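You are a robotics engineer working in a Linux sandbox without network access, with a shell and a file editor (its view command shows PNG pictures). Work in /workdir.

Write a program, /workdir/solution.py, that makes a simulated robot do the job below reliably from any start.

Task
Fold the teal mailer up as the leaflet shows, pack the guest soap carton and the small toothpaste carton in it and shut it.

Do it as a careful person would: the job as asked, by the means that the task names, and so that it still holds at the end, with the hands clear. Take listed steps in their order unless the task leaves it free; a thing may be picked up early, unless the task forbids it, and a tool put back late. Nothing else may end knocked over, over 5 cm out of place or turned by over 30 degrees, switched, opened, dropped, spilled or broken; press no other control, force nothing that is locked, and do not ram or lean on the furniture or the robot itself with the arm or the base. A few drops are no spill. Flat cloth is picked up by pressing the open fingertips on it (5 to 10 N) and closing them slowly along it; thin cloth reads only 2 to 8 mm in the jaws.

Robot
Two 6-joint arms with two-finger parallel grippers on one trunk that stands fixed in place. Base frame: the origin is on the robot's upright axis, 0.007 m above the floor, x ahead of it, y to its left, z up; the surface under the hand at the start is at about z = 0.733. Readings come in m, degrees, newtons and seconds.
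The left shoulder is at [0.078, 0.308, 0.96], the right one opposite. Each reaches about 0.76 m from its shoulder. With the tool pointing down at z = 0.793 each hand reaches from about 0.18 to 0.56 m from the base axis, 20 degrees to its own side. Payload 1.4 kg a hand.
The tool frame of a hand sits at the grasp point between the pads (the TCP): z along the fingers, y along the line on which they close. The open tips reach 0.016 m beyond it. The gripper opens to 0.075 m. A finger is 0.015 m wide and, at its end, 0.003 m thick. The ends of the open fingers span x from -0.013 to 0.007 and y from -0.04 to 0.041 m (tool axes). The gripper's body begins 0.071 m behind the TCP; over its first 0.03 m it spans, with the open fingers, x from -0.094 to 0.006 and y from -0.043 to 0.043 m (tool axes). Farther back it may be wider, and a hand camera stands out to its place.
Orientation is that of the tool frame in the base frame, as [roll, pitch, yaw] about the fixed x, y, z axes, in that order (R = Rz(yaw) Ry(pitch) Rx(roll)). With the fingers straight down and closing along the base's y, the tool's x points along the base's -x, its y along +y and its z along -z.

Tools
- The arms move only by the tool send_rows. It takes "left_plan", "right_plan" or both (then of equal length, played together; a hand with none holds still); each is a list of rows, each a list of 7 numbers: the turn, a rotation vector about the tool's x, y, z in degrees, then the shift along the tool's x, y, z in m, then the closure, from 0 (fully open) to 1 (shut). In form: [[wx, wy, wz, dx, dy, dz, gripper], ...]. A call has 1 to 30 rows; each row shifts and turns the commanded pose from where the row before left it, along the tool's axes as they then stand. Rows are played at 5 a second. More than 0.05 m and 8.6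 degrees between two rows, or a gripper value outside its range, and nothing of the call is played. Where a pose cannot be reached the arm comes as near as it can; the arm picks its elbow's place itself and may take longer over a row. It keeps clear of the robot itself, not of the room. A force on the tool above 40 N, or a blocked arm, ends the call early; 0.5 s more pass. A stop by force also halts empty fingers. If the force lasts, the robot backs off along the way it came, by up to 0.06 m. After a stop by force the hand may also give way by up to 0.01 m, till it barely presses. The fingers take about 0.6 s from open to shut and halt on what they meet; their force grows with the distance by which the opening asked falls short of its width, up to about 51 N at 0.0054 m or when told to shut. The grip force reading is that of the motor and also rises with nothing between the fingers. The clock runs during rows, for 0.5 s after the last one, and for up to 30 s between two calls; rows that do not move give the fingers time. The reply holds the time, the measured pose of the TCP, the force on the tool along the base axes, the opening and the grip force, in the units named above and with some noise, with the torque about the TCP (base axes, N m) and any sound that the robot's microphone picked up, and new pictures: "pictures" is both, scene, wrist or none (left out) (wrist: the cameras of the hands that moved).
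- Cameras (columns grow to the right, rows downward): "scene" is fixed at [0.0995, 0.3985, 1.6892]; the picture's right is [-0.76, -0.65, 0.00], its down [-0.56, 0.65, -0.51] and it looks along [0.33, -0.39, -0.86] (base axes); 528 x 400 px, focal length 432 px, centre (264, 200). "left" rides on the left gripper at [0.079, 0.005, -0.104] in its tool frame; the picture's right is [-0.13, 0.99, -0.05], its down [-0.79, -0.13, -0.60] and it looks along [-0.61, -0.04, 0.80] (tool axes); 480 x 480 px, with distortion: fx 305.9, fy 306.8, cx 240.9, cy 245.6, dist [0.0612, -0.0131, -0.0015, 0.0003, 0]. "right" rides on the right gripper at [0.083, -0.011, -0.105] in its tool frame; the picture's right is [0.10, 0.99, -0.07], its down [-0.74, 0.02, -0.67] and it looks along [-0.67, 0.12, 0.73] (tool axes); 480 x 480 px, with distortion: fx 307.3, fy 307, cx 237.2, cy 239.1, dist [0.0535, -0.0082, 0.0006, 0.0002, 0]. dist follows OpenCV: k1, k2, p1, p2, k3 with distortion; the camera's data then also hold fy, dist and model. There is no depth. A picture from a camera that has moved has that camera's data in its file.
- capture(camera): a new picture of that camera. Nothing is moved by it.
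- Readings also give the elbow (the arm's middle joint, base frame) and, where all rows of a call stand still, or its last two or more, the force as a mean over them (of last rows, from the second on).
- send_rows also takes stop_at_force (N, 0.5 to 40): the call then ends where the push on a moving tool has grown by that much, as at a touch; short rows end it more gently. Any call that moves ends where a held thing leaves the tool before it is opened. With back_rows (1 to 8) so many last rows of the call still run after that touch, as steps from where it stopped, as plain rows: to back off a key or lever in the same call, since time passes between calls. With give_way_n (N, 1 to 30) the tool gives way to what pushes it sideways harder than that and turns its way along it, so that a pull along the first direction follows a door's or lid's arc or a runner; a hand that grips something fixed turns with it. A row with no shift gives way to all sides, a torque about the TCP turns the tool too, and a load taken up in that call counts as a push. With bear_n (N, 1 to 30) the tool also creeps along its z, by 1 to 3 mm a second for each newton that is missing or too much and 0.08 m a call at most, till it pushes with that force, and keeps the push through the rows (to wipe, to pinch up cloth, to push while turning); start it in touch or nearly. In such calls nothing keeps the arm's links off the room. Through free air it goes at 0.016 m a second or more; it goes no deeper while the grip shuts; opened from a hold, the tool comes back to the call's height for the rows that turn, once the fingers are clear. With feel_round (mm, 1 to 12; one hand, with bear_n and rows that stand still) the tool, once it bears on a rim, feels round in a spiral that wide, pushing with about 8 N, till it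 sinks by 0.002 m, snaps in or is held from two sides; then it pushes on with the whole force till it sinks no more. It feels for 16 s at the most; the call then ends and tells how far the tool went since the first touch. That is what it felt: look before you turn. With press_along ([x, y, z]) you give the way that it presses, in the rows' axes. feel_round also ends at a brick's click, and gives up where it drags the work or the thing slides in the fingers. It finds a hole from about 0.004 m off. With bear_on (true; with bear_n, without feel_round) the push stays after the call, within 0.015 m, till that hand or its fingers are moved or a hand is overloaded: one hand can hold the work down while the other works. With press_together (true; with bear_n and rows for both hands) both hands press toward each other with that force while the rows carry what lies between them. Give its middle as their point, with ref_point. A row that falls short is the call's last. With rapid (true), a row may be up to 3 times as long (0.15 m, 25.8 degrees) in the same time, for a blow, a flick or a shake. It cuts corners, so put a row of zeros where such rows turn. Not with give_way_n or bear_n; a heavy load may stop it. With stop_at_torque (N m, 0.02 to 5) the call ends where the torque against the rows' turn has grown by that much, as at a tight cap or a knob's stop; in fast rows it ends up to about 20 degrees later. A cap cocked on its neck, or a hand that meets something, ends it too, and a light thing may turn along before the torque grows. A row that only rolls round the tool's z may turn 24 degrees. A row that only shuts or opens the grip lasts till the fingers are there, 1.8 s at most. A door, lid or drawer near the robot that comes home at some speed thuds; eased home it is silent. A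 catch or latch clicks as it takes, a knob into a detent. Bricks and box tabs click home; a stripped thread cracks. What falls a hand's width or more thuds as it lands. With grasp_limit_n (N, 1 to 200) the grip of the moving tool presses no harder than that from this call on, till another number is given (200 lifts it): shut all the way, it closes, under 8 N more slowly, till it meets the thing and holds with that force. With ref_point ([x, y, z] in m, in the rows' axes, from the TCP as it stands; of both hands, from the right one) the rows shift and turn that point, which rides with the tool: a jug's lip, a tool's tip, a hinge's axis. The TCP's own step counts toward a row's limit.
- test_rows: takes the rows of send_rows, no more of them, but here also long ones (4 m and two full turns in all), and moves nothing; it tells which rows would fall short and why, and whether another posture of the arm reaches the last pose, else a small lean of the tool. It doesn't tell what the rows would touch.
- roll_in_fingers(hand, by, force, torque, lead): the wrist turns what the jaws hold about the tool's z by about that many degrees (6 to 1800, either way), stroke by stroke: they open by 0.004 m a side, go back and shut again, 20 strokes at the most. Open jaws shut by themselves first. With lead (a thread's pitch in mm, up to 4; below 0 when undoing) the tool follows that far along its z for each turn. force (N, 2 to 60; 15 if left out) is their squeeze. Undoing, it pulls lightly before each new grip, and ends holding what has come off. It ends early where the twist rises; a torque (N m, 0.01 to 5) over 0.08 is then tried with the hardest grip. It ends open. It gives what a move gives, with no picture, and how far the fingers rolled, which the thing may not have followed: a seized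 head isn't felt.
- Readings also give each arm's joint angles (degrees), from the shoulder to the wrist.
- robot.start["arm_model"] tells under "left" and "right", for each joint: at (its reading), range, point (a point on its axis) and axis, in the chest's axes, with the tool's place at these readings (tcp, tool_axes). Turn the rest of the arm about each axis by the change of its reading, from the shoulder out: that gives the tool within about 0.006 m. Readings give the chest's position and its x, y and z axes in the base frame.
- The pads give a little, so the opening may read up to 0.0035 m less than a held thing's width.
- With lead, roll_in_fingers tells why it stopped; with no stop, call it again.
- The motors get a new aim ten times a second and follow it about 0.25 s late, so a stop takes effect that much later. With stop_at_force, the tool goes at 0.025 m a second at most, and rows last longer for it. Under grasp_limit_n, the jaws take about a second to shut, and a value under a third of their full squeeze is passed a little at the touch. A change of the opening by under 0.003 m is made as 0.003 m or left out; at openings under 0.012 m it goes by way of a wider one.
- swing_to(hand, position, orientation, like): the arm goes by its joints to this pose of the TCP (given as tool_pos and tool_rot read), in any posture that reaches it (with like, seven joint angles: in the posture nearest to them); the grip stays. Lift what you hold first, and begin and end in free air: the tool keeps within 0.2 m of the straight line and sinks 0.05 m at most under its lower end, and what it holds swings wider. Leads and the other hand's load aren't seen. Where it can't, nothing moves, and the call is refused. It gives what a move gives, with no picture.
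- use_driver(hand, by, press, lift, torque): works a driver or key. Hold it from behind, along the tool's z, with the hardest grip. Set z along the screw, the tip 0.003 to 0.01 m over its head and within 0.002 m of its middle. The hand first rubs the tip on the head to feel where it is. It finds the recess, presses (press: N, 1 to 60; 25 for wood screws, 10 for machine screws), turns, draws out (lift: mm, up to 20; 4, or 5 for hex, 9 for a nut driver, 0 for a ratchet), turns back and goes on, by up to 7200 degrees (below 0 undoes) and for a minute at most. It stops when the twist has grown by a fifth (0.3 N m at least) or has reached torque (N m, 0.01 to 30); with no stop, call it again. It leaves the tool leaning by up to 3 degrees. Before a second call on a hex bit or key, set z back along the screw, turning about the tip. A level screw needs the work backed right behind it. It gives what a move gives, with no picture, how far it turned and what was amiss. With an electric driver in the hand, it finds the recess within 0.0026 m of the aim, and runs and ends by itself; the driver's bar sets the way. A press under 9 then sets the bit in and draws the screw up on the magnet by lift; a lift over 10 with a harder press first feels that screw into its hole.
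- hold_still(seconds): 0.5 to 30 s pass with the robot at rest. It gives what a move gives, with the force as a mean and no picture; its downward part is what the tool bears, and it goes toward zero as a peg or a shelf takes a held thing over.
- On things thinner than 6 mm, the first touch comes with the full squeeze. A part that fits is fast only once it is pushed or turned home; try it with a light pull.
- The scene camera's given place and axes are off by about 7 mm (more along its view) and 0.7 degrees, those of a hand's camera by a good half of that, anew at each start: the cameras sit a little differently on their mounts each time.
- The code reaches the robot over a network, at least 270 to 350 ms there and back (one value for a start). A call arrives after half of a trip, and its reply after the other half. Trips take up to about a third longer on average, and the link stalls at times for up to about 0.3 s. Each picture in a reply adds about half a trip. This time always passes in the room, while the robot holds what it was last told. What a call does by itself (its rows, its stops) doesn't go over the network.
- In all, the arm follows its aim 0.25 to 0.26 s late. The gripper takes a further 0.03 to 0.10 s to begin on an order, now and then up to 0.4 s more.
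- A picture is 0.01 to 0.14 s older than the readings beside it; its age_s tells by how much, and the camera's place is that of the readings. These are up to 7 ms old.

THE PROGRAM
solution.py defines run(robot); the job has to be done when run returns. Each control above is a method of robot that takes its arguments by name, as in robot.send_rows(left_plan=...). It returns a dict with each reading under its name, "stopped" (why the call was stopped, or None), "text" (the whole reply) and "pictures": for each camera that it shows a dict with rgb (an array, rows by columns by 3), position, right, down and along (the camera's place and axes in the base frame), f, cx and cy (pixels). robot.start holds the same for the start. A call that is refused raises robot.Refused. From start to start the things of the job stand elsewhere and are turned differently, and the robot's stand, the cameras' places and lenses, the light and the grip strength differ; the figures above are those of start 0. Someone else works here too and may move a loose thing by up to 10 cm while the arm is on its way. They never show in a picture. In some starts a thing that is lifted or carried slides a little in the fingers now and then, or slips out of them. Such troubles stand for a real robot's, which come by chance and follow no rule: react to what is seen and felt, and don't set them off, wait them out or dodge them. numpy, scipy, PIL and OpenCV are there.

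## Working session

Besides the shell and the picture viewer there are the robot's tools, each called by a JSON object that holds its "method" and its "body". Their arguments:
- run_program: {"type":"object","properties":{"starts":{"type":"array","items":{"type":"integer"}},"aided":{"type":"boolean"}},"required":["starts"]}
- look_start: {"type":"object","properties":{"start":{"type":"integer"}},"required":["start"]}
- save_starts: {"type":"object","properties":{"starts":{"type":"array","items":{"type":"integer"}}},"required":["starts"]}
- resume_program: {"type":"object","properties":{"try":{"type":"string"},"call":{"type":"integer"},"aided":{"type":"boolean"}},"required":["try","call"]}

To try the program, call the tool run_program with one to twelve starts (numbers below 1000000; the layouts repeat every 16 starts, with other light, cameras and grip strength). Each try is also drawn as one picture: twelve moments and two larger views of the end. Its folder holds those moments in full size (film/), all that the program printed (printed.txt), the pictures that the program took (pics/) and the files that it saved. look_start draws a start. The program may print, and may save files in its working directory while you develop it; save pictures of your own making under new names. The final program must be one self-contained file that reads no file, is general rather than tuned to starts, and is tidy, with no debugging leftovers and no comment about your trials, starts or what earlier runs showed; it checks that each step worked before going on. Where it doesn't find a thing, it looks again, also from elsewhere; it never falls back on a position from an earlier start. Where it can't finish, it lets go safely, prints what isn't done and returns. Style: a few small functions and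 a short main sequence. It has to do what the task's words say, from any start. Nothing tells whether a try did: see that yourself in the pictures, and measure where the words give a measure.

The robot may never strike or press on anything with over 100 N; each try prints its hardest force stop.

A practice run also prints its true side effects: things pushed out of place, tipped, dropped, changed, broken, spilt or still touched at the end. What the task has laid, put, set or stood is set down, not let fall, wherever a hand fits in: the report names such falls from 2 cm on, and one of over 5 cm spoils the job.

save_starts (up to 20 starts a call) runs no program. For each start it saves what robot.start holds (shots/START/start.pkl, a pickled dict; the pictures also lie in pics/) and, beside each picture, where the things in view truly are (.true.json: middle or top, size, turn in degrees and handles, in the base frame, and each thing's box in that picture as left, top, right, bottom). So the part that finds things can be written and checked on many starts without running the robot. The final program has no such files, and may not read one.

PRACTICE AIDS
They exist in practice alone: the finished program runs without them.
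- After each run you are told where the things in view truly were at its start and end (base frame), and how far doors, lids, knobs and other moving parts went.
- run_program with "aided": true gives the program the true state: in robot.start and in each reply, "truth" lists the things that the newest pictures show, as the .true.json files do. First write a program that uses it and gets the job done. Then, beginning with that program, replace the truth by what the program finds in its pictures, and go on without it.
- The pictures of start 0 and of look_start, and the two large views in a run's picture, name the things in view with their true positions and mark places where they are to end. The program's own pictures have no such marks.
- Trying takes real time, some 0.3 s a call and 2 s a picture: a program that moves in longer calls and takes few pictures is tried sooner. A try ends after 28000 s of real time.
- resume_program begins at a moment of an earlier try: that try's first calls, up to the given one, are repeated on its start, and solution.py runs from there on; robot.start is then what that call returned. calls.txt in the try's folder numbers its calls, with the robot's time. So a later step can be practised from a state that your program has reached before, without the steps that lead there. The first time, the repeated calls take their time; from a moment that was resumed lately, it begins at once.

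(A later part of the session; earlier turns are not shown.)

{"method": "run_program", "body": {"starts": [1,2,3,6,10,11,14,15], "aided": true}}

```text
start 1: the program ran to its end; ended at 695 s after 331 calls; force stops 0; side effects: none; picture: runs/077_start1/film.png
truly, at the start (base frame, m): teal mailer middle [0.503, 0.091, 0.741], turned -8.0 degrees; guest soap carton middle [0.384, 0.393, 0.75], turned 153.0 degrees; teal mailer inside top [0.504, 0.095, 0.743], turned -8.0 degrees; small toothpaste carton middle [0.527, -0.141, 0.751], turned 20.0 degrees; teal mailer left lid wing middle [0.425, 0.28, 0.741], turned to 0.0 degrees (shut 90.0, open 0.0); teal mailer tuck flap middle [0.541, 0.346, 0.741], turned to -0.0 degrees (shut 90.0, open 0.0); teal mailer left back ear middle [0.402, 0.194, 0.741], turned to 0.0 degrees (shut 90.0, open 0.0); teal mailer lid middle [0.529, 0.264, 0.741], turned to -0.0 degrees (shut 90.0, open 0.0)
truly, at the end (base frame, m): teal mailer middle [0.429, -0.001, 0.741], turned -90.0 degrees; guest soap carton middle [0.45, -0.007, 0.753], turned -86.0 degrees; teal mailer inside top [0.433, -0.001, 0.743], turned -90.0 degrees; small toothpaste carton middle [0.451, -0.462, 0.751], turned 80.0 degrees; teal mailer left lid wing middle [0.486, 0.104, 0.86], turned to -0.7 degrees (shut 90.0, open 0.0); teal mailer left wall top middle [0.43, 0.089, 0.805], turned to 80.6 degrees (shut 90.0, open 0.0); teal mailer left outer wall middle [0.43, 0.093, 0.773], turned to 89.6 degrees (shut 90.0, open 0.0); teal mailer right lid wing middle [0.485, -0.107, 0.86], turned to -0.7 degrees (shut 90.0, open 0.0); teal mailer right wall top middle [0.428, -0.091, 0.805], turned to 83.6 degrees (shut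 90.0, open 0.0); teal mailer right inner wall middle [0.428, -0.087, 0.774], turned to 95.7 degrees (shut 90.0, open 0.0); teal mailer tuck flap middle [0.483, -0.001, 0.942], turned to 1.1 degrees (shut 90.0, open 0.0); teal mailer front wall middle [0.372, -0.001, 0.773], turned to 89.2 degrees (shut 90.0, open 0.0); teal mailer lid middle [0.485, -0.001, 0.859], turned to 1.9 degrees (shut 90.0, open 0.0)
truly, parts that move: teal mailer left lid wing turns from 90 (shut) to 0 (open) degrees: 0 at the start, -0.7 to 0 on the way, -0.7 at the end; teal mailer tuck flap turns from 90 (shut) to 0 (open) degrees: -0 at the start, -0 to 1.4 on the way, 1.1 at the end; teal mailer left back ear turns from 90 (shut) to 0 (open) degrees: 0 at the start, -14.6 to 154.5 on the way, 89.5 at the end; teal mailer lid turns from 90 (shut) to 0 (open) degrees: -0 at the start, -2.5 to 22.1 on the way, 1.9 at the end; teal mailer left inner wall turns from 90 (shut) to 0 (open) degrees: 0 at the start, 0 to 107 on the way, 98.6 at the end; teal mailer left wall top turns from 90 (shut) to 0 (open) degrees: 0 at the start, 0 to 99.1 on the way, 80.6 at the end; teal mailer left outer wall turns from 90 (shut) to 0 (open) degrees: -0 at the start, -0 to 90.4 on the way, 89.6 at the end; teal mailer back wall turns from 90 (shut) to 0 (open) degrees: -0 at the start, -0 to 143.1 on the way, 89.2 at the end
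EXC Trouble('a move ended early: stopped in row 20 (right hand): the arm was blocked; the commanded pose is now the measured one') [('steps', 1579), ('<lambda>', 1329), ('pack', 903), ('pick', 836), ('_dev_move', 1532), ('move', 232), ('send', 215)]

start 2: the program ran to its end; ended at 955 s after 441 calls; force stops 0; side effects: none; picture: runs/077_start2/film.png
truly, at the start (base frame, m): teal mailer middle [0.47, -0.225, 0.75], turned -137.0 degrees; guest soap carton middle [0.525, 0.029, 0.758], turned 96.0 degrees; teal mailer inside top [0.473, -0.227, 0.751], turned -137.0 degrees; small toothpaste carton middle [0.374, -0.641, 0.759], turned -125.0 degrees; teal mailer right front ear middle [0.327, -0.241, 0.75], turned to -0.0 degrees (shut 90.0, open 0.0); teal mailer right inner wall middle [0.329, -0.358, 0.75], turned to 0.0 degrees (shut 90.0, open 0.0); teal mailer right wall top middle [0.354, -0.334, 0.75], turned to 0.0 degrees (shut 90.0, open 0.0); teal mailer right outer wall middle [0.379, -0.31, 0.75], turned to -0.0 degrees (shut 90.0, open 0.0); teal mailer front wall middle [0.41, -0.161, 0.75], turned to 0.0 degrees (shut 90.0, open 0.0); teal mailer right back ear middle [0.446, -0.366, 0.75], turned to 0.0 degrees (shut 90.0, open 0.0); teal mailer back wall middle [0.531, -0.289, 0.75], turned to -0.0 degrees (shut 90.0, open 0.0); teal mailer right lid wing middle [0.514, -0.424, 0.75], turned to 0.0 degrees (shut 90.0, open 0.0); teal mailer left front ear middle [0.494, -0.083, 0.75], turned to -0.0 degrees (shut 90.0, open 0.0); teal mailer lid middle [0.59, -0.351, 0.75], turned to -0.0 degrees (shut 90.0, open 0.0); teal mailer left outer wall middle [0.561, -0.139, 0.75], turned to -0.0 degrees (shut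 90.0, open 0.0); teal mailer left back ear middle [0.613, -0.209, 0.75], turned to 0.0 degrees (shut 90.0, open 0.0)
truly, at the end (base frame, m): teal mailer middle [0.407, -0.005, 0.75], turned -87.0 degrees; teal mailer right wall top middle [0.412, -0.095, 0.813], turned to 83.2 degrees (shut 90.0, open 0.0); teal mailer right outer wall middle [0.413, -0.098, 0.781], turned to 89.6 degrees (shut 90.0, open 0.0); teal mailer left wall top middle [0.401, 0.085, 0.813], turned to 87.0 degrees (shut 90.0, open 0.0); teal mailer right inner wall middle [0.412, -0.091, 0.783], turned to 96.1 degrees (shut 90.0, open 0.0); teal mailer right lid wing middle [0.411, -0.071, 0.796], turned to 131.4 degrees (shut 90.0, open 0.0); teal mailer left outer wall middle [0.401, 0.089, 0.781], turned to 89.6 degrees (shut 90.0, open 0.0); teal mailer left lid wing middle [0.402, 0.072, 0.791], turned to 103.1 degrees (shut 90.0, open 0.0); teal mailer lid middle [0.407, -0.005, 0.814], turned to 88.3 degrees (shut 90.0, open 0.0); teal mailer tuck flap middle [0.353, -0.008, 0.786], turned to 91.3 degrees (shut 90.0, open 0.0); teal mailer front wall middle [0.35, -0.008, 0.781], turned to 89.3 degrees (shut 90.0, open 0.0); teal mailer back wall middle [0.463, -0.001, 0.781], turned to 90.9 degrees (shut 90.0, open 0.0)
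truly, parts that move: teal mailer right front ear turns from 90 (shut) to 0 (open) degrees: -0 at the start, -24.4 to 164.7 on the way, 89.5 at the end; teal mailer right inner wall turns from 90 (shut) to 0 (open) degrees: 0 at the start, 0 to 110.4 on the way, 96.1 at the end; teal mailer right wall top turns from 90 (shut) to 0 (open) degrees: 0 at the start, 0 to 98.6 on the way, 83.2 at the end; teal mailer right outer wall turns from 90 (shut) to 0 (open) degrees: -0 at the start, -0 to 90.4 on the way, 89.6 at the end; teal mailer front wall turns from 90 (shut) to 0 (open) degrees: 0 at the start, 0 to 146.8 on the way, 89.3 at the end; teal mailer right back ear turns from 90 (shut) to 0 (open) degrees: 0 at the start, -14.8 to 153.2 on the way, 89.5 at the end; teal mailer back wall turns from 90 (shut) to 0 (open) degrees: -0 at the start, -0 to 143.2 on the way, 90.9 at the end; teal mailer right lid wing turns from 90 (shut) to 0 (open) degrees: 0 at the start, 0 to 172 on the way, 131.4 at the end

start 3: the program ran to its end; ended at 969 s after 436 calls; force stops 0; side effects: none; picture: runs/077_start3/film.png
truly, at the start (base frame, m): teal mailer middle [0.33, 0.088, 0.741], turned -35.0 degrees; guest soap carton middle [0.341, 0.377, 0.749], turned 134.0 degrees; teal mailer inside top [0.332, 0.092, 0.742], turned -35.0 degrees; small toothpaste carton middle [0.429, -0.298, 0.749], turned -176.0 degrees; teal mailer back wall middle [0.38, 0.161, 0.741], turned to -0.0 degrees (shut 90.0, open 0.0); teal mailer left back ear middle [0.285, 0.225, 0.741], turned to 0.0 degrees (shut 90.0, open 0.0); teal mailer lid middle [0.43, 0.232, 0.741], turned to -0.0 degrees (shut 90.0, open 0.0); teal mailer left lid wing middle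 [0.343, 0.292, 0.741], turned to 0.0 degrees (shut 90.0, open 0.0); teal mailer left outer wall middle [0.227, 0.16, 0.741], turned to -0.0 degrees (shut 90.0, open 0.0); teal mailer front wall middle [0.28, 0.017, 0.741], turned to 0.0 degrees (shut 90.0, open 0.0); teal mailer left wall top middle [0.199, 0.18, 0.741], turned to 0.0 degrees (shut 90.0, open 0.0); teal mailer right back ear middle [0.474, 0.094, 0.741], turned to 0.0 degrees (shut 90.0, open 0.0); teal mailer right front ear middle [0.375, -0.048, 0.741], turned to -0.0 degrees (shut 90.0, open 0.0); teal mailer tuck flap middle [0.477, 0.3, 0.741], turned to -0.0 degrees (shut 90.0, open 0.0); teal mailer right lid wing middle [0.516, 0.172, 0.741], turned to 0.0 degrees (shut 90.0, open 0.0); teal mailer left inner wall middle [0.171, 0.199, 0.741], turned to 0.0 degrees (shut 90.0, open 0.0)
truly, at the end (base frame, m): teal mailer middle [0.428, 0.001, 0.741], turned -91.0 degrees; teal mailer left wall top middle [0.429, 0.091, 0.804], turned to 93.9 degrees (shut 90.0, open 0.0); teal mailer right wall top middle [0.427, -0.09, 0.804], turned to 82.7 degrees (shut 90.0, open 0.0); teal mailer left outer wall middle [0.429, 0.094, 0.773], turned to 89.6 degrees (shut 90.0, open 0.0); teal mailer left inner wall middle [0.429, 0.087, 0.772], turned to 85.4 degrees (shut 90.0, open 0.0); teal mailer left lid wing middle [0.43, 0.077, 0.779], turned to 103.2 degrees (shut 90.0, open 0.0); teal mailer right outer wall middle [0.427, -0.093, 0.773], turned to 89.6 degrees (shut 90.0, open 0.0); teal mailer right inner wall middle [0.427, -0.086, 0.774], turned to 96.6 degrees (shut 90.0, open 0.0); teal mailer lid middle [0.429, 0.001, 0.802], turned to 91.3 degrees (shut 90.0, open 0.0); teal mailer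 front wall middle [0.371, 0.001, 0.772], turned to 89.3 degrees (shut 90.0, open 0.0); teal mailer back wall middle [0.484, 0.0, 0.773], turned to 91.1 degrees (shut 90.0, open 0.0); mailer leaflet middle [0.733, 0.117, 0.872], turned -83.0 degrees
truly, parts that move: teal mailer back wall turns from 90 (shut) to 0 (open) degrees: -0 at the start, -0 to 143.9 on the way, 91.1 at the end; teal mailer left back ear turns from 90 (shut) to 0 (open) degrees: 0 at the start, -17 to 155.7 on the way, 89.5 at the end; teal mailer lid turns from 90 (shut) to 0 (open) degrees: -0 at the start, -5.6 to 91.3 on the way, 91.3 at the end; teal mailer left lid wing turns from 90 (shut) to 0 (open) degrees: 0 at the start, -1.4 to 172 on the way, 103.2 at the end; teal mailer left outer wall turns from 90 (shut) to 0 (open) degrees: -0 at the start, -0 to 90.4 on the way, 89.6 at the end; teal mailer front wall turns from 90 (shut) to 0 (open) degrees: 0 at the start, 0 to 145.6 on the way, 89.3 at the end; teal mailer left wall top turns from 90 (shut) to 0 (open) degrees: 0 at the start, 0 to 99.6 on the way, 93.9 at the end; teal mailer right back ear turns from 90 (shut) to 0 (open) degrees: 0 at the start, -17 to 148.5 on the way, 89.5 at the end

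start 6: the program ran to its end; ended at 966 s after 444 calls; force stops 0; side effects: none; picture: runs/077_start6/film.png
truly, at the start (base frame, m): teal mailer middle [0.465, -0.096, 0.745], turned -54.0 degrees; guest soap carton middle [0.391, 0.38, 0.753], turned -115.0 degrees; teal mailer inside top [0.468, -0.094, 0.747], turned -54.0 degrees; small toothpaste carton middle [0.417, -0.317, 0.754], turned 51.0 degrees; teal mailer left inner wall middle [0.352, 0.062, 0.745], turned to 0.0 degrees (shut 90.0, open 0.0); teal mailer left wall top middle [0.372, 0.034, 0.745], turned to 0.0 degrees (shut 90.0, open 0.0); teal mailer left outer wall middle [0.392, 0.005, 0.745], turned to -0.0 degrees (shut 90.0, open 0.0); teal mailer front wall middle [0.394, -0.147, 0.745], turned to 0.0 degrees (shut 90.0, open 0.0); teal mailer left front ear middle [0.328, -0.053, 0.745], turned to -0.0 degrees (shut 90.0, open 0.0); teal mailer left back ear middle [0.468, 0.048, 0.745], turned to 0.0 degrees (shut 90.0, open 0.0); teal mailer right front ear middle [0.462, -0.24, 0.745], turned to -0.0 degrees (shut 90.0, open 0.0); teal mailer left lid wing middle [0.546, 0.091, 0.745], turned to 0.0 degrees (shut 90.0, open 0.0); teal mailer back wall middle [0.537, -0.045, 0.745], turned to -0.0 degrees (shut 90.0, open 0.0); teal mailer right outer wall middle [0.538, -0.198, 0.745], turned to -0.0 degrees (shut 90.0, open 0.0); teal mailer right wall top middle [0.558, -0.226, 0.745], turned to 0.0 degrees (shut 90.0, open 0.0); teal mailer lid middle [0.607, 0.006, 0.745], turned to -0.0 degrees (shut 90.0, open 0.0)
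truly, at the end (base frame, m): teal mailer middle [0.408, 0.004, 0.745], turned -87.0 degrees; teal mailer left wall top middle [0.403, 0.094, 0.808], turned to 94.0 degrees (shut 90.0, open 0.0); teal mailer right wall top middle [0.413, -0.086, 0.809], turned to 83.3 degrees (shut 90.0, open 0.0); teal mailer left outer wall middle [0.403, 0.097, 0.777], turned to 89.6 degrees (shut 90.0, open 0.0); teal mailer left inner wall middle [0.403, 0.09, 0.777], turned to 85.4 degrees (shut 90.0, open 0.0); teal mailer left lid wing middle [0.405, 0.081, 0.783], turned to 101.2 degrees (shut 90.0, open 0.0); teal mailer right outer wall middle [0.413, -0.09, 0.777], turned to 89.6 degrees (shut 90.0, open 0.0); teal mailer right inner wall middle [0.412, -0.082, 0.778], turned to 96.0 degrees (shut 90.0, open 0.0); teal mailer lid middle [0.408, 0.004, 0.806], turned to 91.3 degrees (shut 90.0, open 0.0); teal mailer front wall middle [0.351, 0.001, 0.777], turned to 89.3 degrees (shut 90.0, open 0.0); teal mailer back wall middle [0.464, 0.007, 0.777], turned to 91.1 degrees (shut 90.0, open 0.0)
truly, parts that move: teal mailer left inner wall turns from 90 (shut) to 0 (open) degrees: 0 at the start, 0 to 111.3 on the way, 85.4 at the end; teal mailer left wall top turns from 90 (shut) to 0 (open) degrees: 0 at the start, 0 to 99.5 on the way, 94 at the end; teal mailer left outer wall turns from 90 (shut) to 0 (open) degrees: -0 at the start, -0 to 90.4 on the way, 89.6 at the end; teal mailer front wall turns from 90 (shut) to 0 (open) degrees: 0 at the start, 0 to 148.3 on the way, 89.3 at the end; teal mailer left front ear turns from 90 (shut) to 0 (open) degrees: -0 at the start, -27.8 to 162.1 on the way, 89.5 at the end; teal mailer left back ear turns from 90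 (shut) to 0 (open) degrees: 0 at the start, -13.7 to 156.5 on the way, 89.5 at the end; teal mailer right front ear turns from 90 (shut) to 0 (open) degrees: -0 at the start, -27.8 to 163 on the way, 89.5 at the end; teal mailer left lid wing turns from 90 (shut) to 0 (open) degrees: 0 at the start, -1.3 to 172 on the way, 101.2 at the end

start 10: the program ran to its end; ended at 423 s after 180 calls; force stops 0; side effects: none; picture: runs/077_start10/film.png
truly, at the start (base frame, m): teal mailer middle [0.388, -0.058, 0.732], turned -64.0 degrees; guest soap carton middle [0.424, 0.211, 0.74], turned 70.0 degrees; teal mailer inside top [0.392, -0.057, 0.733], turned -64.0 degrees; small toothpaste carton middle [0.383, -0.399, 0.741], turned -125.0 degrees; teal mailer right front ear middle [0.361, -0.2, 0.732], turned to -0.0 degrees (shut 90.0, open 0.0); teal mailer right outer wall middle [0.443, -0.171, 0.732], turned to -0.0 degrees (shut 90.0, open 0.0); teal mailer right wall top middle [0.458, -0.202, 0.732], turned to 0.0 degrees (shut 90.0, open 0.0); teal mailer right inner wall middle [0.473, -0.233, 0.732], turned to 0.0 degrees (shut 90.0, open 0.0); teal mailer left front ear middle [0.26, 0.007, 0.732], turned to -0.0 degrees (shut 90.0, open 0.0); teal mailer front wall middle [0.309, -0.097, 0.732], turned to 0.0 degrees (shut 90.0, open 0.0); teal mailer left outer wall middle [0.333, 0.054, 0.732], turned to -0.0 degrees (shut 90.0, open 0.0); teal mailer left wall top middle [0.318, 0.085, 0.732], turned to 0.0 degrees (shut 90.0, open 0.0); teal mailer left inner wall middle [0.303, 0.116, 0.732], turned to 0.0 degrees (shut 90.0, open 0.0); teal mailer right back ear middle [0.516, -0.124, 0.732], turned to 0.0 degrees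 (shut 90.0, open 0.0); teal mailer left back ear middle [0.416, 0.083, 0.732], turned to 0.0 degrees (shut 90.0, open 0.0); teal mailer back wall middle [0.467, -0.02, 0.732], turned to -0.0 degrees (shut 90.0, open 0.0)
truly, at the end (base frame, m): teal mailer middle [0.412, -0.05, 0.732], turned -4.0 degrees; teal mailer inside top [0.412, -0.046, 0.733], turned -4.0 degrees; small toothpaste carton middle [0.383, -0.399, 0.741], turned -125.0 degrees; teal mailer left lid wing middle [0.32, 0.132, 0.732], turned to 0.1 degrees (shut 90.0, open 0.0); teal mailer tuck flap middle [0.432, 0.207, 0.732], turned to 0.0 degrees (shut 90.0, open 0.0); teal mailer left front ear middle [0.291, -0.127, 0.732], turned to 0.0 degrees (shut 90.0, open 0.0); teal mailer front wall middle [0.405, -0.137, 0.732], turned to -0.1 degrees (shut 90.0, open 0.0); teal mailer lid middle [0.425, 0.124, 0.732], turned to 0.1 degrees (shut 90.0, open 0.0); teal mailer left back ear middle [0.304, 0.045, 0.732], turned to 0.0 degrees (shut 90.0, open 0.0); teal mailer left outer wall middle [0.287, -0.04, 0.732], turned to 0.1 degrees (shut 90.0, open 0.0); teal mailer back wall middle [0.419, 0.038, 0.732], turned to 0.0 degrees (shut 90.0, open 0.0); teal mailer left wall top middle [0.253, -0.038, 0.732], turned to -0.1 degrees (shut 90.0, open 0.0); teal mailer right front ear middle [0.52, -0.145, 0.732], turned to 0.0 degrees (shut 90.0, open 0.0); teal mailer right lid wing middle [0.53, 0.116, 0.732], turned to 0.1 degrees (shut 90.0, open 0.0); teal mailer left inner wall middle [0.218, -0.035, 0.732], turned to -0.0 degrees (shut 90.0, open 0.0); teal mailer right outer wall middle [0.537, -0.06, 0.732], turned to 0.1 degrees (shut 90.0, open 0.0)
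truly, parts that move: teal mailer right front ear turns from 90 (shut) to 0 (open) degrees: -0 at the start, -0.1 to -0 on the way, 0 at the end; teal mailer right outer wall turns from 90 (shut) to 0 (open) degrees: -0 at the start, -0 to 0.5 on the way, 0.1 at the end; teal mailer right wall top turns from 90 (shut) to 0 (open) degrees: 0 at the start, 0 to 0 on the way, -0 at the end; teal mailer right inner wall turns from 90 (shut) to 0 (open) degrees: 0 at the start, 0 to 0 on the way, -0 at the end; teal mailer left front ear turns from 90 (shut) to 0 (open) degrees: -0 at the start, -0.1 to -0 on the way, 0 at the end; teal mailer front wall turns from 90 (shut) to 0 (open) degrees: 0 at the start, -0.1 to 0.9 on the way, -0.1 at the end; teal mailer left outer wall turns from 90 (shut) to 0 (open) degrees: -0 at the start, -0 to 0.5 on the way, 0.1 at the end; teal mailer left wall top turns from 90 (shut) to 0 (open) degrees: 0 at the start, -0.1 to 0 on the way, -0.1 at the end
EXC Trouble('the blank cannot be lifted off the table') [('steps', 1579), ('fold_walls', 1000)]

start 11: the program ran to its end; ended at 348 s after 170 calls; force stops 0; side effects: gift box left dust is still touched; gift box lid is still touched; picture: runs/077_start11/film.png
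truly, at the start (base frame, m): teal mailer middle [0.284, -0.149, 0.748], turned -91.0 degrees; guest soap carton middle [0.355, 0.168, 0.756], turned -138.0 degrees; teal mailer inside top [0.288, -0.149, 0.75], turned -91.0 degrees; small toothpaste carton middle [0.239, -0.553, 0.756], turned 106.0 degrees; teal mailer left wall top middle [0.288, 0.011, 0.748], turned to 0.0 degrees (shut 90.0, open 0.0); teal mailer left outer wall middle [0.287, -0.024, 0.748], turned to -0.0 degrees (shut 90.0, open 0.0); teal mailer left inner wall middle [0.288, 0.045, 0.748], turned to 0.0 degrees (shut 90.0, open 0.0); teal mailer left front ear middle [0.2, -0.032, 0.748], turned to -0.0 degrees (shut 90.0, open 0.0); teal mailer left back ear middle [0.373, -0.036, 0.748], turned to 0.0 degrees (shut 90.0, open 0.0); teal mailer right inner wall middle [0.28, -0.343, 0.748], turned to 0.0 degrees (shut 90.0, open 0.0); teal mailer right wall top middle [0.281, -0.309, 0.748], turned to 0.0 degrees (shut 90.0, open 0.0); teal mailer right outer wall middle [0.282, -0.274, 0.748], turned to -0.0 degrees (shut 90.0, open 0.0); teal mailer right back ear middle [0.369, -0.266, 0.748], turned to 0.0 degrees (shut 90.0, open 0.0); teal mailer front wall middle [0.197, -0.147, 0.748], turned to 0.0 degrees (shut 90.0, open 0.0); teal mailer back wall middle [0.372, -0.151, 0.748], turned to -0.0 degrees (shut 90.0, open 0.0); teal mailer right front ear middle [0.195, -0.262, 0.748], turned to -0.0 degrees (shut 90.0, open 0.0)
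truly, at the end (base frame, m): teal mailer middle [0.391, -0.191, 0.748], turned -47.0 degrees; teal mailer inside top [0.394, -0.189, 0.75], turned -47.0 degrees; small toothpaste carton middle [0.239, -0.553, 0.756], turned 106.0 degrees; teal mailer left lid wing middle [0.346, -0.089, 0.863], turned to 1.5 degrees (shut 90.0, open 0.0); teal mailer left back ear middle [0.354, -0.068, 0.778], turned to -3.9 degrees (shut 90.0, open 0.0); teal mailer left wall top middle [0.282, -0.075, 0.748], turned to 0.1 degrees (shut 90.0, open 0.0); teal mailer left inner wall middle [0.258, -0.05, 0.748], turned to 0.1 degrees (shut 90.0, open 0.0); teal mailer left outer wall middle [0.305, -0.1, 0.748], turned to 0.0 degrees (shut 90.0, open 0.0); teal mailer tuck flap middle [0.4, -0.183, 0.942], turned to 0.2 degrees (shut 90.0, open 0.0); teal mailer front wall middle [0.349, -0.231, 0.779], turned to 87.1 degrees (shut 90.0, open 0.0); teal mailer left front ear middle [0.267, -0.151, 0.778], turned to -11.7 degrees (shut 90.0, open 0.0); teal mailer lid middle [0.419, -0.165, 0.863], turned to 18.0 degrees (shut 90.0, open 0.0); teal mailer back wall middle [0.432, -0.153, 0.78], turned to 90.6 degrees (shut 90.0, open 0.0); teal mailer right lid wing middle [0.491, -0.242, 0.864], turned to 0.1 degrees (shut 90.0, open 0.0); teal mailer right outer wall middle [0.477, -0.282, 0.748], turned to -0.0 degrees (shut 90.0, open 0.0); teal mailer right back ear middle [0.512, -0.235, 0.778], turned to -3.9 degrees (shut 90.0, open 0.0)
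truly, parts that move: teal mailer left wall top turns from 90 (shut) to 0 (open) degrees: 0 at the start, 0 to 0.1 on the way, 0.1 at the end; teal mailer left outer wall turns from 90 (shut) to 0 (open) degrees: -0 at the start, -0 to 2.1 on the way, 0 at the end; teal mailer left inner wall turns from 90 (shut) to 0 (open) degrees: 0 at the start, 0 to 0.1 on the way, 0.1 at the end; teal mailer left front ear turns from 90 (shut) to 0 (open) degrees: -0 at the start, -25.6 to -0 on the way, -11.7 at the end; teal mailer left back ear turns from 90 (shut) to 0 (open) degrees: 0 at the start, -16.4 to 0.1 on the way, -3.9 at the end; teal mailer right inner wall turns from 90 (shut) to 0 (open) degrees: 0 at the start, 0 to 0 on the way, 0 at the end; teal mailer right wall top turns from 90 (shut) to 0 (open) degrees: 0 at the start, 0 to 0 on the way, 0 at the end; teal mailer right outer wall turns from 90 (shut) to 0 (open) degrees: -0 at the start, -0 to 2 on the way, -0 at the end
EXC Trouble('a move ended early: ') [('steps', 1579), ('face_robot', 1052), ('centre', 1047), ('carry', 1034), ('_dev_move', 1532), ('move', 232), ('send', 215)]

start 14: the program ran to its end; ended at 462 s after 202 calls; force stops 0; side effects: none; picture: runs/077_start14/film.png
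truly, at the start (base frame, m): teal mailer middle [0.328, -0.065, 0.746], turned -102.0 degrees; guest soap carton middle [0.439, 0.204, 0.754], turned -42.0 degrees; teal mailer inside top [0.332, -0.066, 0.748], turned -102.0 degrees; small toothpaste carton middle [0.293, -0.365, 0.754], turned 135.0 degrees; teal mailer right inner wall middle [0.287, -0.255, 0.746], turned to 0.0 degrees (shut 90.0, open 0.0); teal mailer right wall top middle [0.295, -0.221, 0.746], turned to 0.0 degrees (shut 90.0, open 0.0); teal mailer right outer wall middle [0.302, -0.187, 0.746], turned to -0.0 degrees (shut 90.0, open 0.0); teal mailer right back ear middle [0.389, -0.195, 0.746], turned to 0.0 degrees (shut 90.0, open 0.0); teal mailer right front ear middle [0.219, -0.159, 0.746], turned to -0.0 degrees (shut 90.0, open 0.0); teal mailer right lid wing middle [0.477, -0.204, 0.746], turned to 0.0 degrees (shut 90.0, open 0.0); teal mailer back wall middle [0.414, -0.083, 0.746], turned to -0.0 degrees (shut 90.0, open 0.0); teal mailer front wall middle [0.242, -0.047, 0.746], turned to 0.0 degrees (shut 90.0, open 0.0); teal mailer lid middle [0.498, -0.101, 0.746], turned to -0.0 degrees (shut 90.0, open 0.0); teal mailer tuck flap middle [0.579, -0.118, 0.746], turned to -0.0 degrees (shut 90.0, open 0.0); teal mailer left back ear middle [0.436, 0.03, 0.746], turned to 0.0 degrees (shut 90.0, open 0.0); teal mailer left outer wall middle [0.354, 0.058, 0.746], turned to -0.0 degrees (shut 90.0, open 0.0)
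truly, at the end (base frame, m): teal mailer middle [0.405, -0.047, 0.746], turned -3.0 degrees; guest soap carton middle [0.409, 0.405, 0.754], turned -90.0 degrees; teal mailer inside top [0.406, -0.043, 0.748], turned -3.0 degrees; teal mailer left lid wing middle [0.311, 0.134, 0.746], turned to 0.1 degrees (shut 90.0, open 0.0); teal mailer tuck flap middle [0.421, 0.21, 0.746], turned to 0.0 degrees (shut 90.0, open 0.0); teal mailer front wall middle [0.4, -0.134, 0.746], turned to -0.0 degrees (shut 90.0, open 0.0); teal mailer left front ear middle [0.285, -0.126, 0.746], turned to 0.0 degrees (shut 90.0, open 0.0); teal mailer lid middle [0.416, 0.127, 0.746], turned to 0.0 degrees (shut 90.0, open 0.0); teal mailer left back ear middle [0.296, 0.047, 0.746], turned to 0.1 degrees (shut 90.0, open 0.0); teal mailer back wall middle [0.411, 0.041, 0.746], turned to 0.0 degrees (shut 90.0, open 0.0); teal mailer left outer wall middle [0.281, -0.039, 0.746], turned to 0.1 degrees (shut 90.0, open 0.0); teal mailer right front ear middle [0.515, -0.14, 0.746], turned to 0.0 degrees (shut 90.0, open 0.0); teal mailer left wall top middle [0.246, -0.037, 0.746], turned to -0.1 degrees (shut 90.0, open 0.0); teal mailer right lid wing middle [0.521, 0.121, 0.746], turned to 0.1 degrees (shut 90.0, open 0.0); teal mailer left inner wall middle [0.212, -0.035, 0.746], turned to -0.0 degrees (shut 90.0, open 0.0); teal mailer right outer wall middle [0.53, -0.054, 0.746], turned to 0.1 degrees (shut 90.0, open 0.0)
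truly, parts that move: teal mailer right inner wall turns from 90 (shut) to 0 (open) degrees: 0 at the start, 0 to 0 on the way, 0 at the end; teal mailer right wall top turns from 90 (shut) to 0 (open) degrees: 0 at the start, -0.1 to 0 on the way, -0.1 at the end; teal mailer right outer wall turns from 90 (shut) to 0 (open) degrees: -0 at the start, -0 to 0.4 on the way, 0.1 at the end; teal mailer right back ear turns from 90 (shut) to 0 (open) degrees: 0 at the start, 0 to 0.1 on the way, 0.1 at the end; teal mailer right front ear turns from 90 (shut) to 0 (open) degrees: -0 at the start, -0.1 to -0 on the way, 0 at the end; teal mailer right lid wing turns from 90 (shut) to 0 (open) degrees: 0 at the start, 0 to 0.1 on the way, 0.1 at the end; teal mailer back wall turns from 90 (shut) to 0 (open) degrees: -0 at the start, -0 to 2.8 on the way, 0 at the end; teal mailer front wall turns from 90 (shut) to 0 (open) degrees: 0 at the start, -0.1 to 0.8 on the way, -0 at the end
EXC Trouble('the blank cannot be lifted off the table') [('steps', 1579), ('fold_walls', 1000)]

start 15: the program ran to its end; ended at 723 s after 357 calls; force stops 0; side effects: none; picture: runs/077_start15/film.png
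truly, at the start (base frame, m): teal mailer middle [0.446, -0.034, 0.746], turned -134.0 degrees; guest soap carton middle [0.571, 0.289, 0.753], turned 164.0 degrees; teal mailer inside top [0.449, -0.037, 0.747], turned -134.0 degrees; small toothpaste carton middle [0.435, -0.338, 0.754], turned 107.0 degrees; teal mailer front wall middle [0.383, 0.027, 0.746], turned to 0.0 degrees (shut 90.0, open 0.0); teal mailer left front ear middle [0.464, 0.109, 0.746], turned to -0.0 degrees (shut 90.0, open 0.0); teal mailer right front ear middle [0.304, -0.056, 0.746], turned to -0.0 degrees (shut 90.0, open 0.0); teal mailer left outer wall middle [0.533, 0.056, 0.746], turned to -0.0 degrees (shut 90.0, open 0.0); teal mailer right outer wall middle [0.359, -0.124, 0.746], turned to -0.0 degrees (shut 90.0, open 0.0); teal mailer left wall top middle [0.557, 0.081, 0.746], turned to 0.0 degrees (shut 90.0, open 0.0); teal mailer right wall top middle [0.334, -0.149, 0.746], turned to 0.0 degrees (shut 90.0, open 0.0); teal mailer left inner wall middle [0.581, 0.105, 0.746], turned to 0.0 degrees (shut 90.0, open 0.0); teal mailer back wall middle [0.509, -0.095, 0.746], turned to -0.0 degrees (shut 90.0, open 0.0); teal mailer right inner wall middle [0.311, -0.173, 0.746], turned to 0.0 degrees (shut 90.0, open 0.0); teal mailer left back ear middle [0.588, -0.012, 0.746], turned to 0.0 degrees (shut 90.0, open 0.0); teal mailer right back ear middle [0.428, -0.177, 0.746], turned to 0.0 degrees (shut 90.0, open 0.0)
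truly, at the end (base frame, m): teal mailer middle [0.429, 0.001, 0.746], turned -92.0 degrees; guest soap carton middle [0.605, 0.27, 0.753], turned 167.0 degrees; teal mailer inside top [0.433, 0.001, 0.747], turned -92.0 degrees; small toothpaste carton middle [0.527, -0.429, 0.754], turned -90.0 degrees; teal mailer left lid wing middle [0.492, 0.104, 0.864], turned to 0.1 degrees (shut 90.0, open 0.0); teal mailer left wall top middle [0.432, 0.091, 0.809], turned to 80.8 degrees (shut 90.0, open 0.0); teal mailer left outer wall middle [0.432, 0.094, 0.778], turned to 89.6 degrees (shut 90.0, open 0.0); teal mailer back wall middle [0.486, -0.001, 0.778], turned to 88.9 degrees (shut 90.0, open 0.0); teal mailer lid middle [0.489, -0.001, 0.864], turned to -1.5 degrees (shut 90.0, open 0.0); teal mailer tuck flap middle [0.492, -0.001, 0.946], turned to 0.9 degrees (shut 90.0, open 0.0); teal mailer right lid wing middle [0.486, -0.106, 0.864], turned to -0.9 degrees (shut 90.0, open 0.0); teal mailer front wall middle [0.372, 0.003, 0.777], turned to 89.0 degrees (shut 90.0, open 0.0); teal mailer right outer wall middle [0.426, -0.093, 0.778], turned to 89.6 degrees (shut 90.0, open 0.0)
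truly, parts that move: teal mailer front wall turns from 90 (shut) to 0 (open) degrees: 0 at the start, 0 to 145.9 on the way, 89 at the end; teal mailer left front ear turns from 90 (shut) to 0 (open) degrees: -0 at the start, -22 to 163.2 on the way, 89.5 at the end; teal mailer right front ear turns from 90 (shut) to 0 (open) degrees: -0 at the start, -22 to 156.8 on the way, 89.5 at the end; teal mailer left outer wall turns from 90 (shut) to 0 (open) degrees: -0 at the start, -0.2 to 90.4 on the way, 89.6 at the end; teal mailer right outer wall turns from 90 (shut) to 0 (open) degrees: -0 at the start, -0 to 90.4 on the way, 89.6 at the end; teal mailer left wall top turns from 90 (shut) to 0 (open) degrees: 0 at the start, 0 to 99.1 on the way, 80.8 at the end; teal mailer right wall top turns from 90 (shut) to 0 (open) degrees: 0 at the start, 0 to 98.7 on the way, 82.3 at the end; teal mailer left inner wall turns from 90 (shut) to 0 (open) degrees: 0 at the start, 0 to 108.4 on the way, 98.4 at the end
EXC Trouble('the soap cannot be picked up') [('steps', 1579), ('<lambda>', 1328), ('pack', 903), ('pick', 848)]
```

```bash
cd /workdir && wc -l src/*.py
```

```text
  235 src/a_motion.py
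  439 src/b_vision.py
  121 src/c_1base.py
  123 src/c_2cartons.py
  134 src/c_3walls.py
   63 src/c_4ears.py
   81 src/c_5sides.py
  122 src/c_6lid.py
   28 src/c_7main.py
  260 src/dev.py
 1606 total
```

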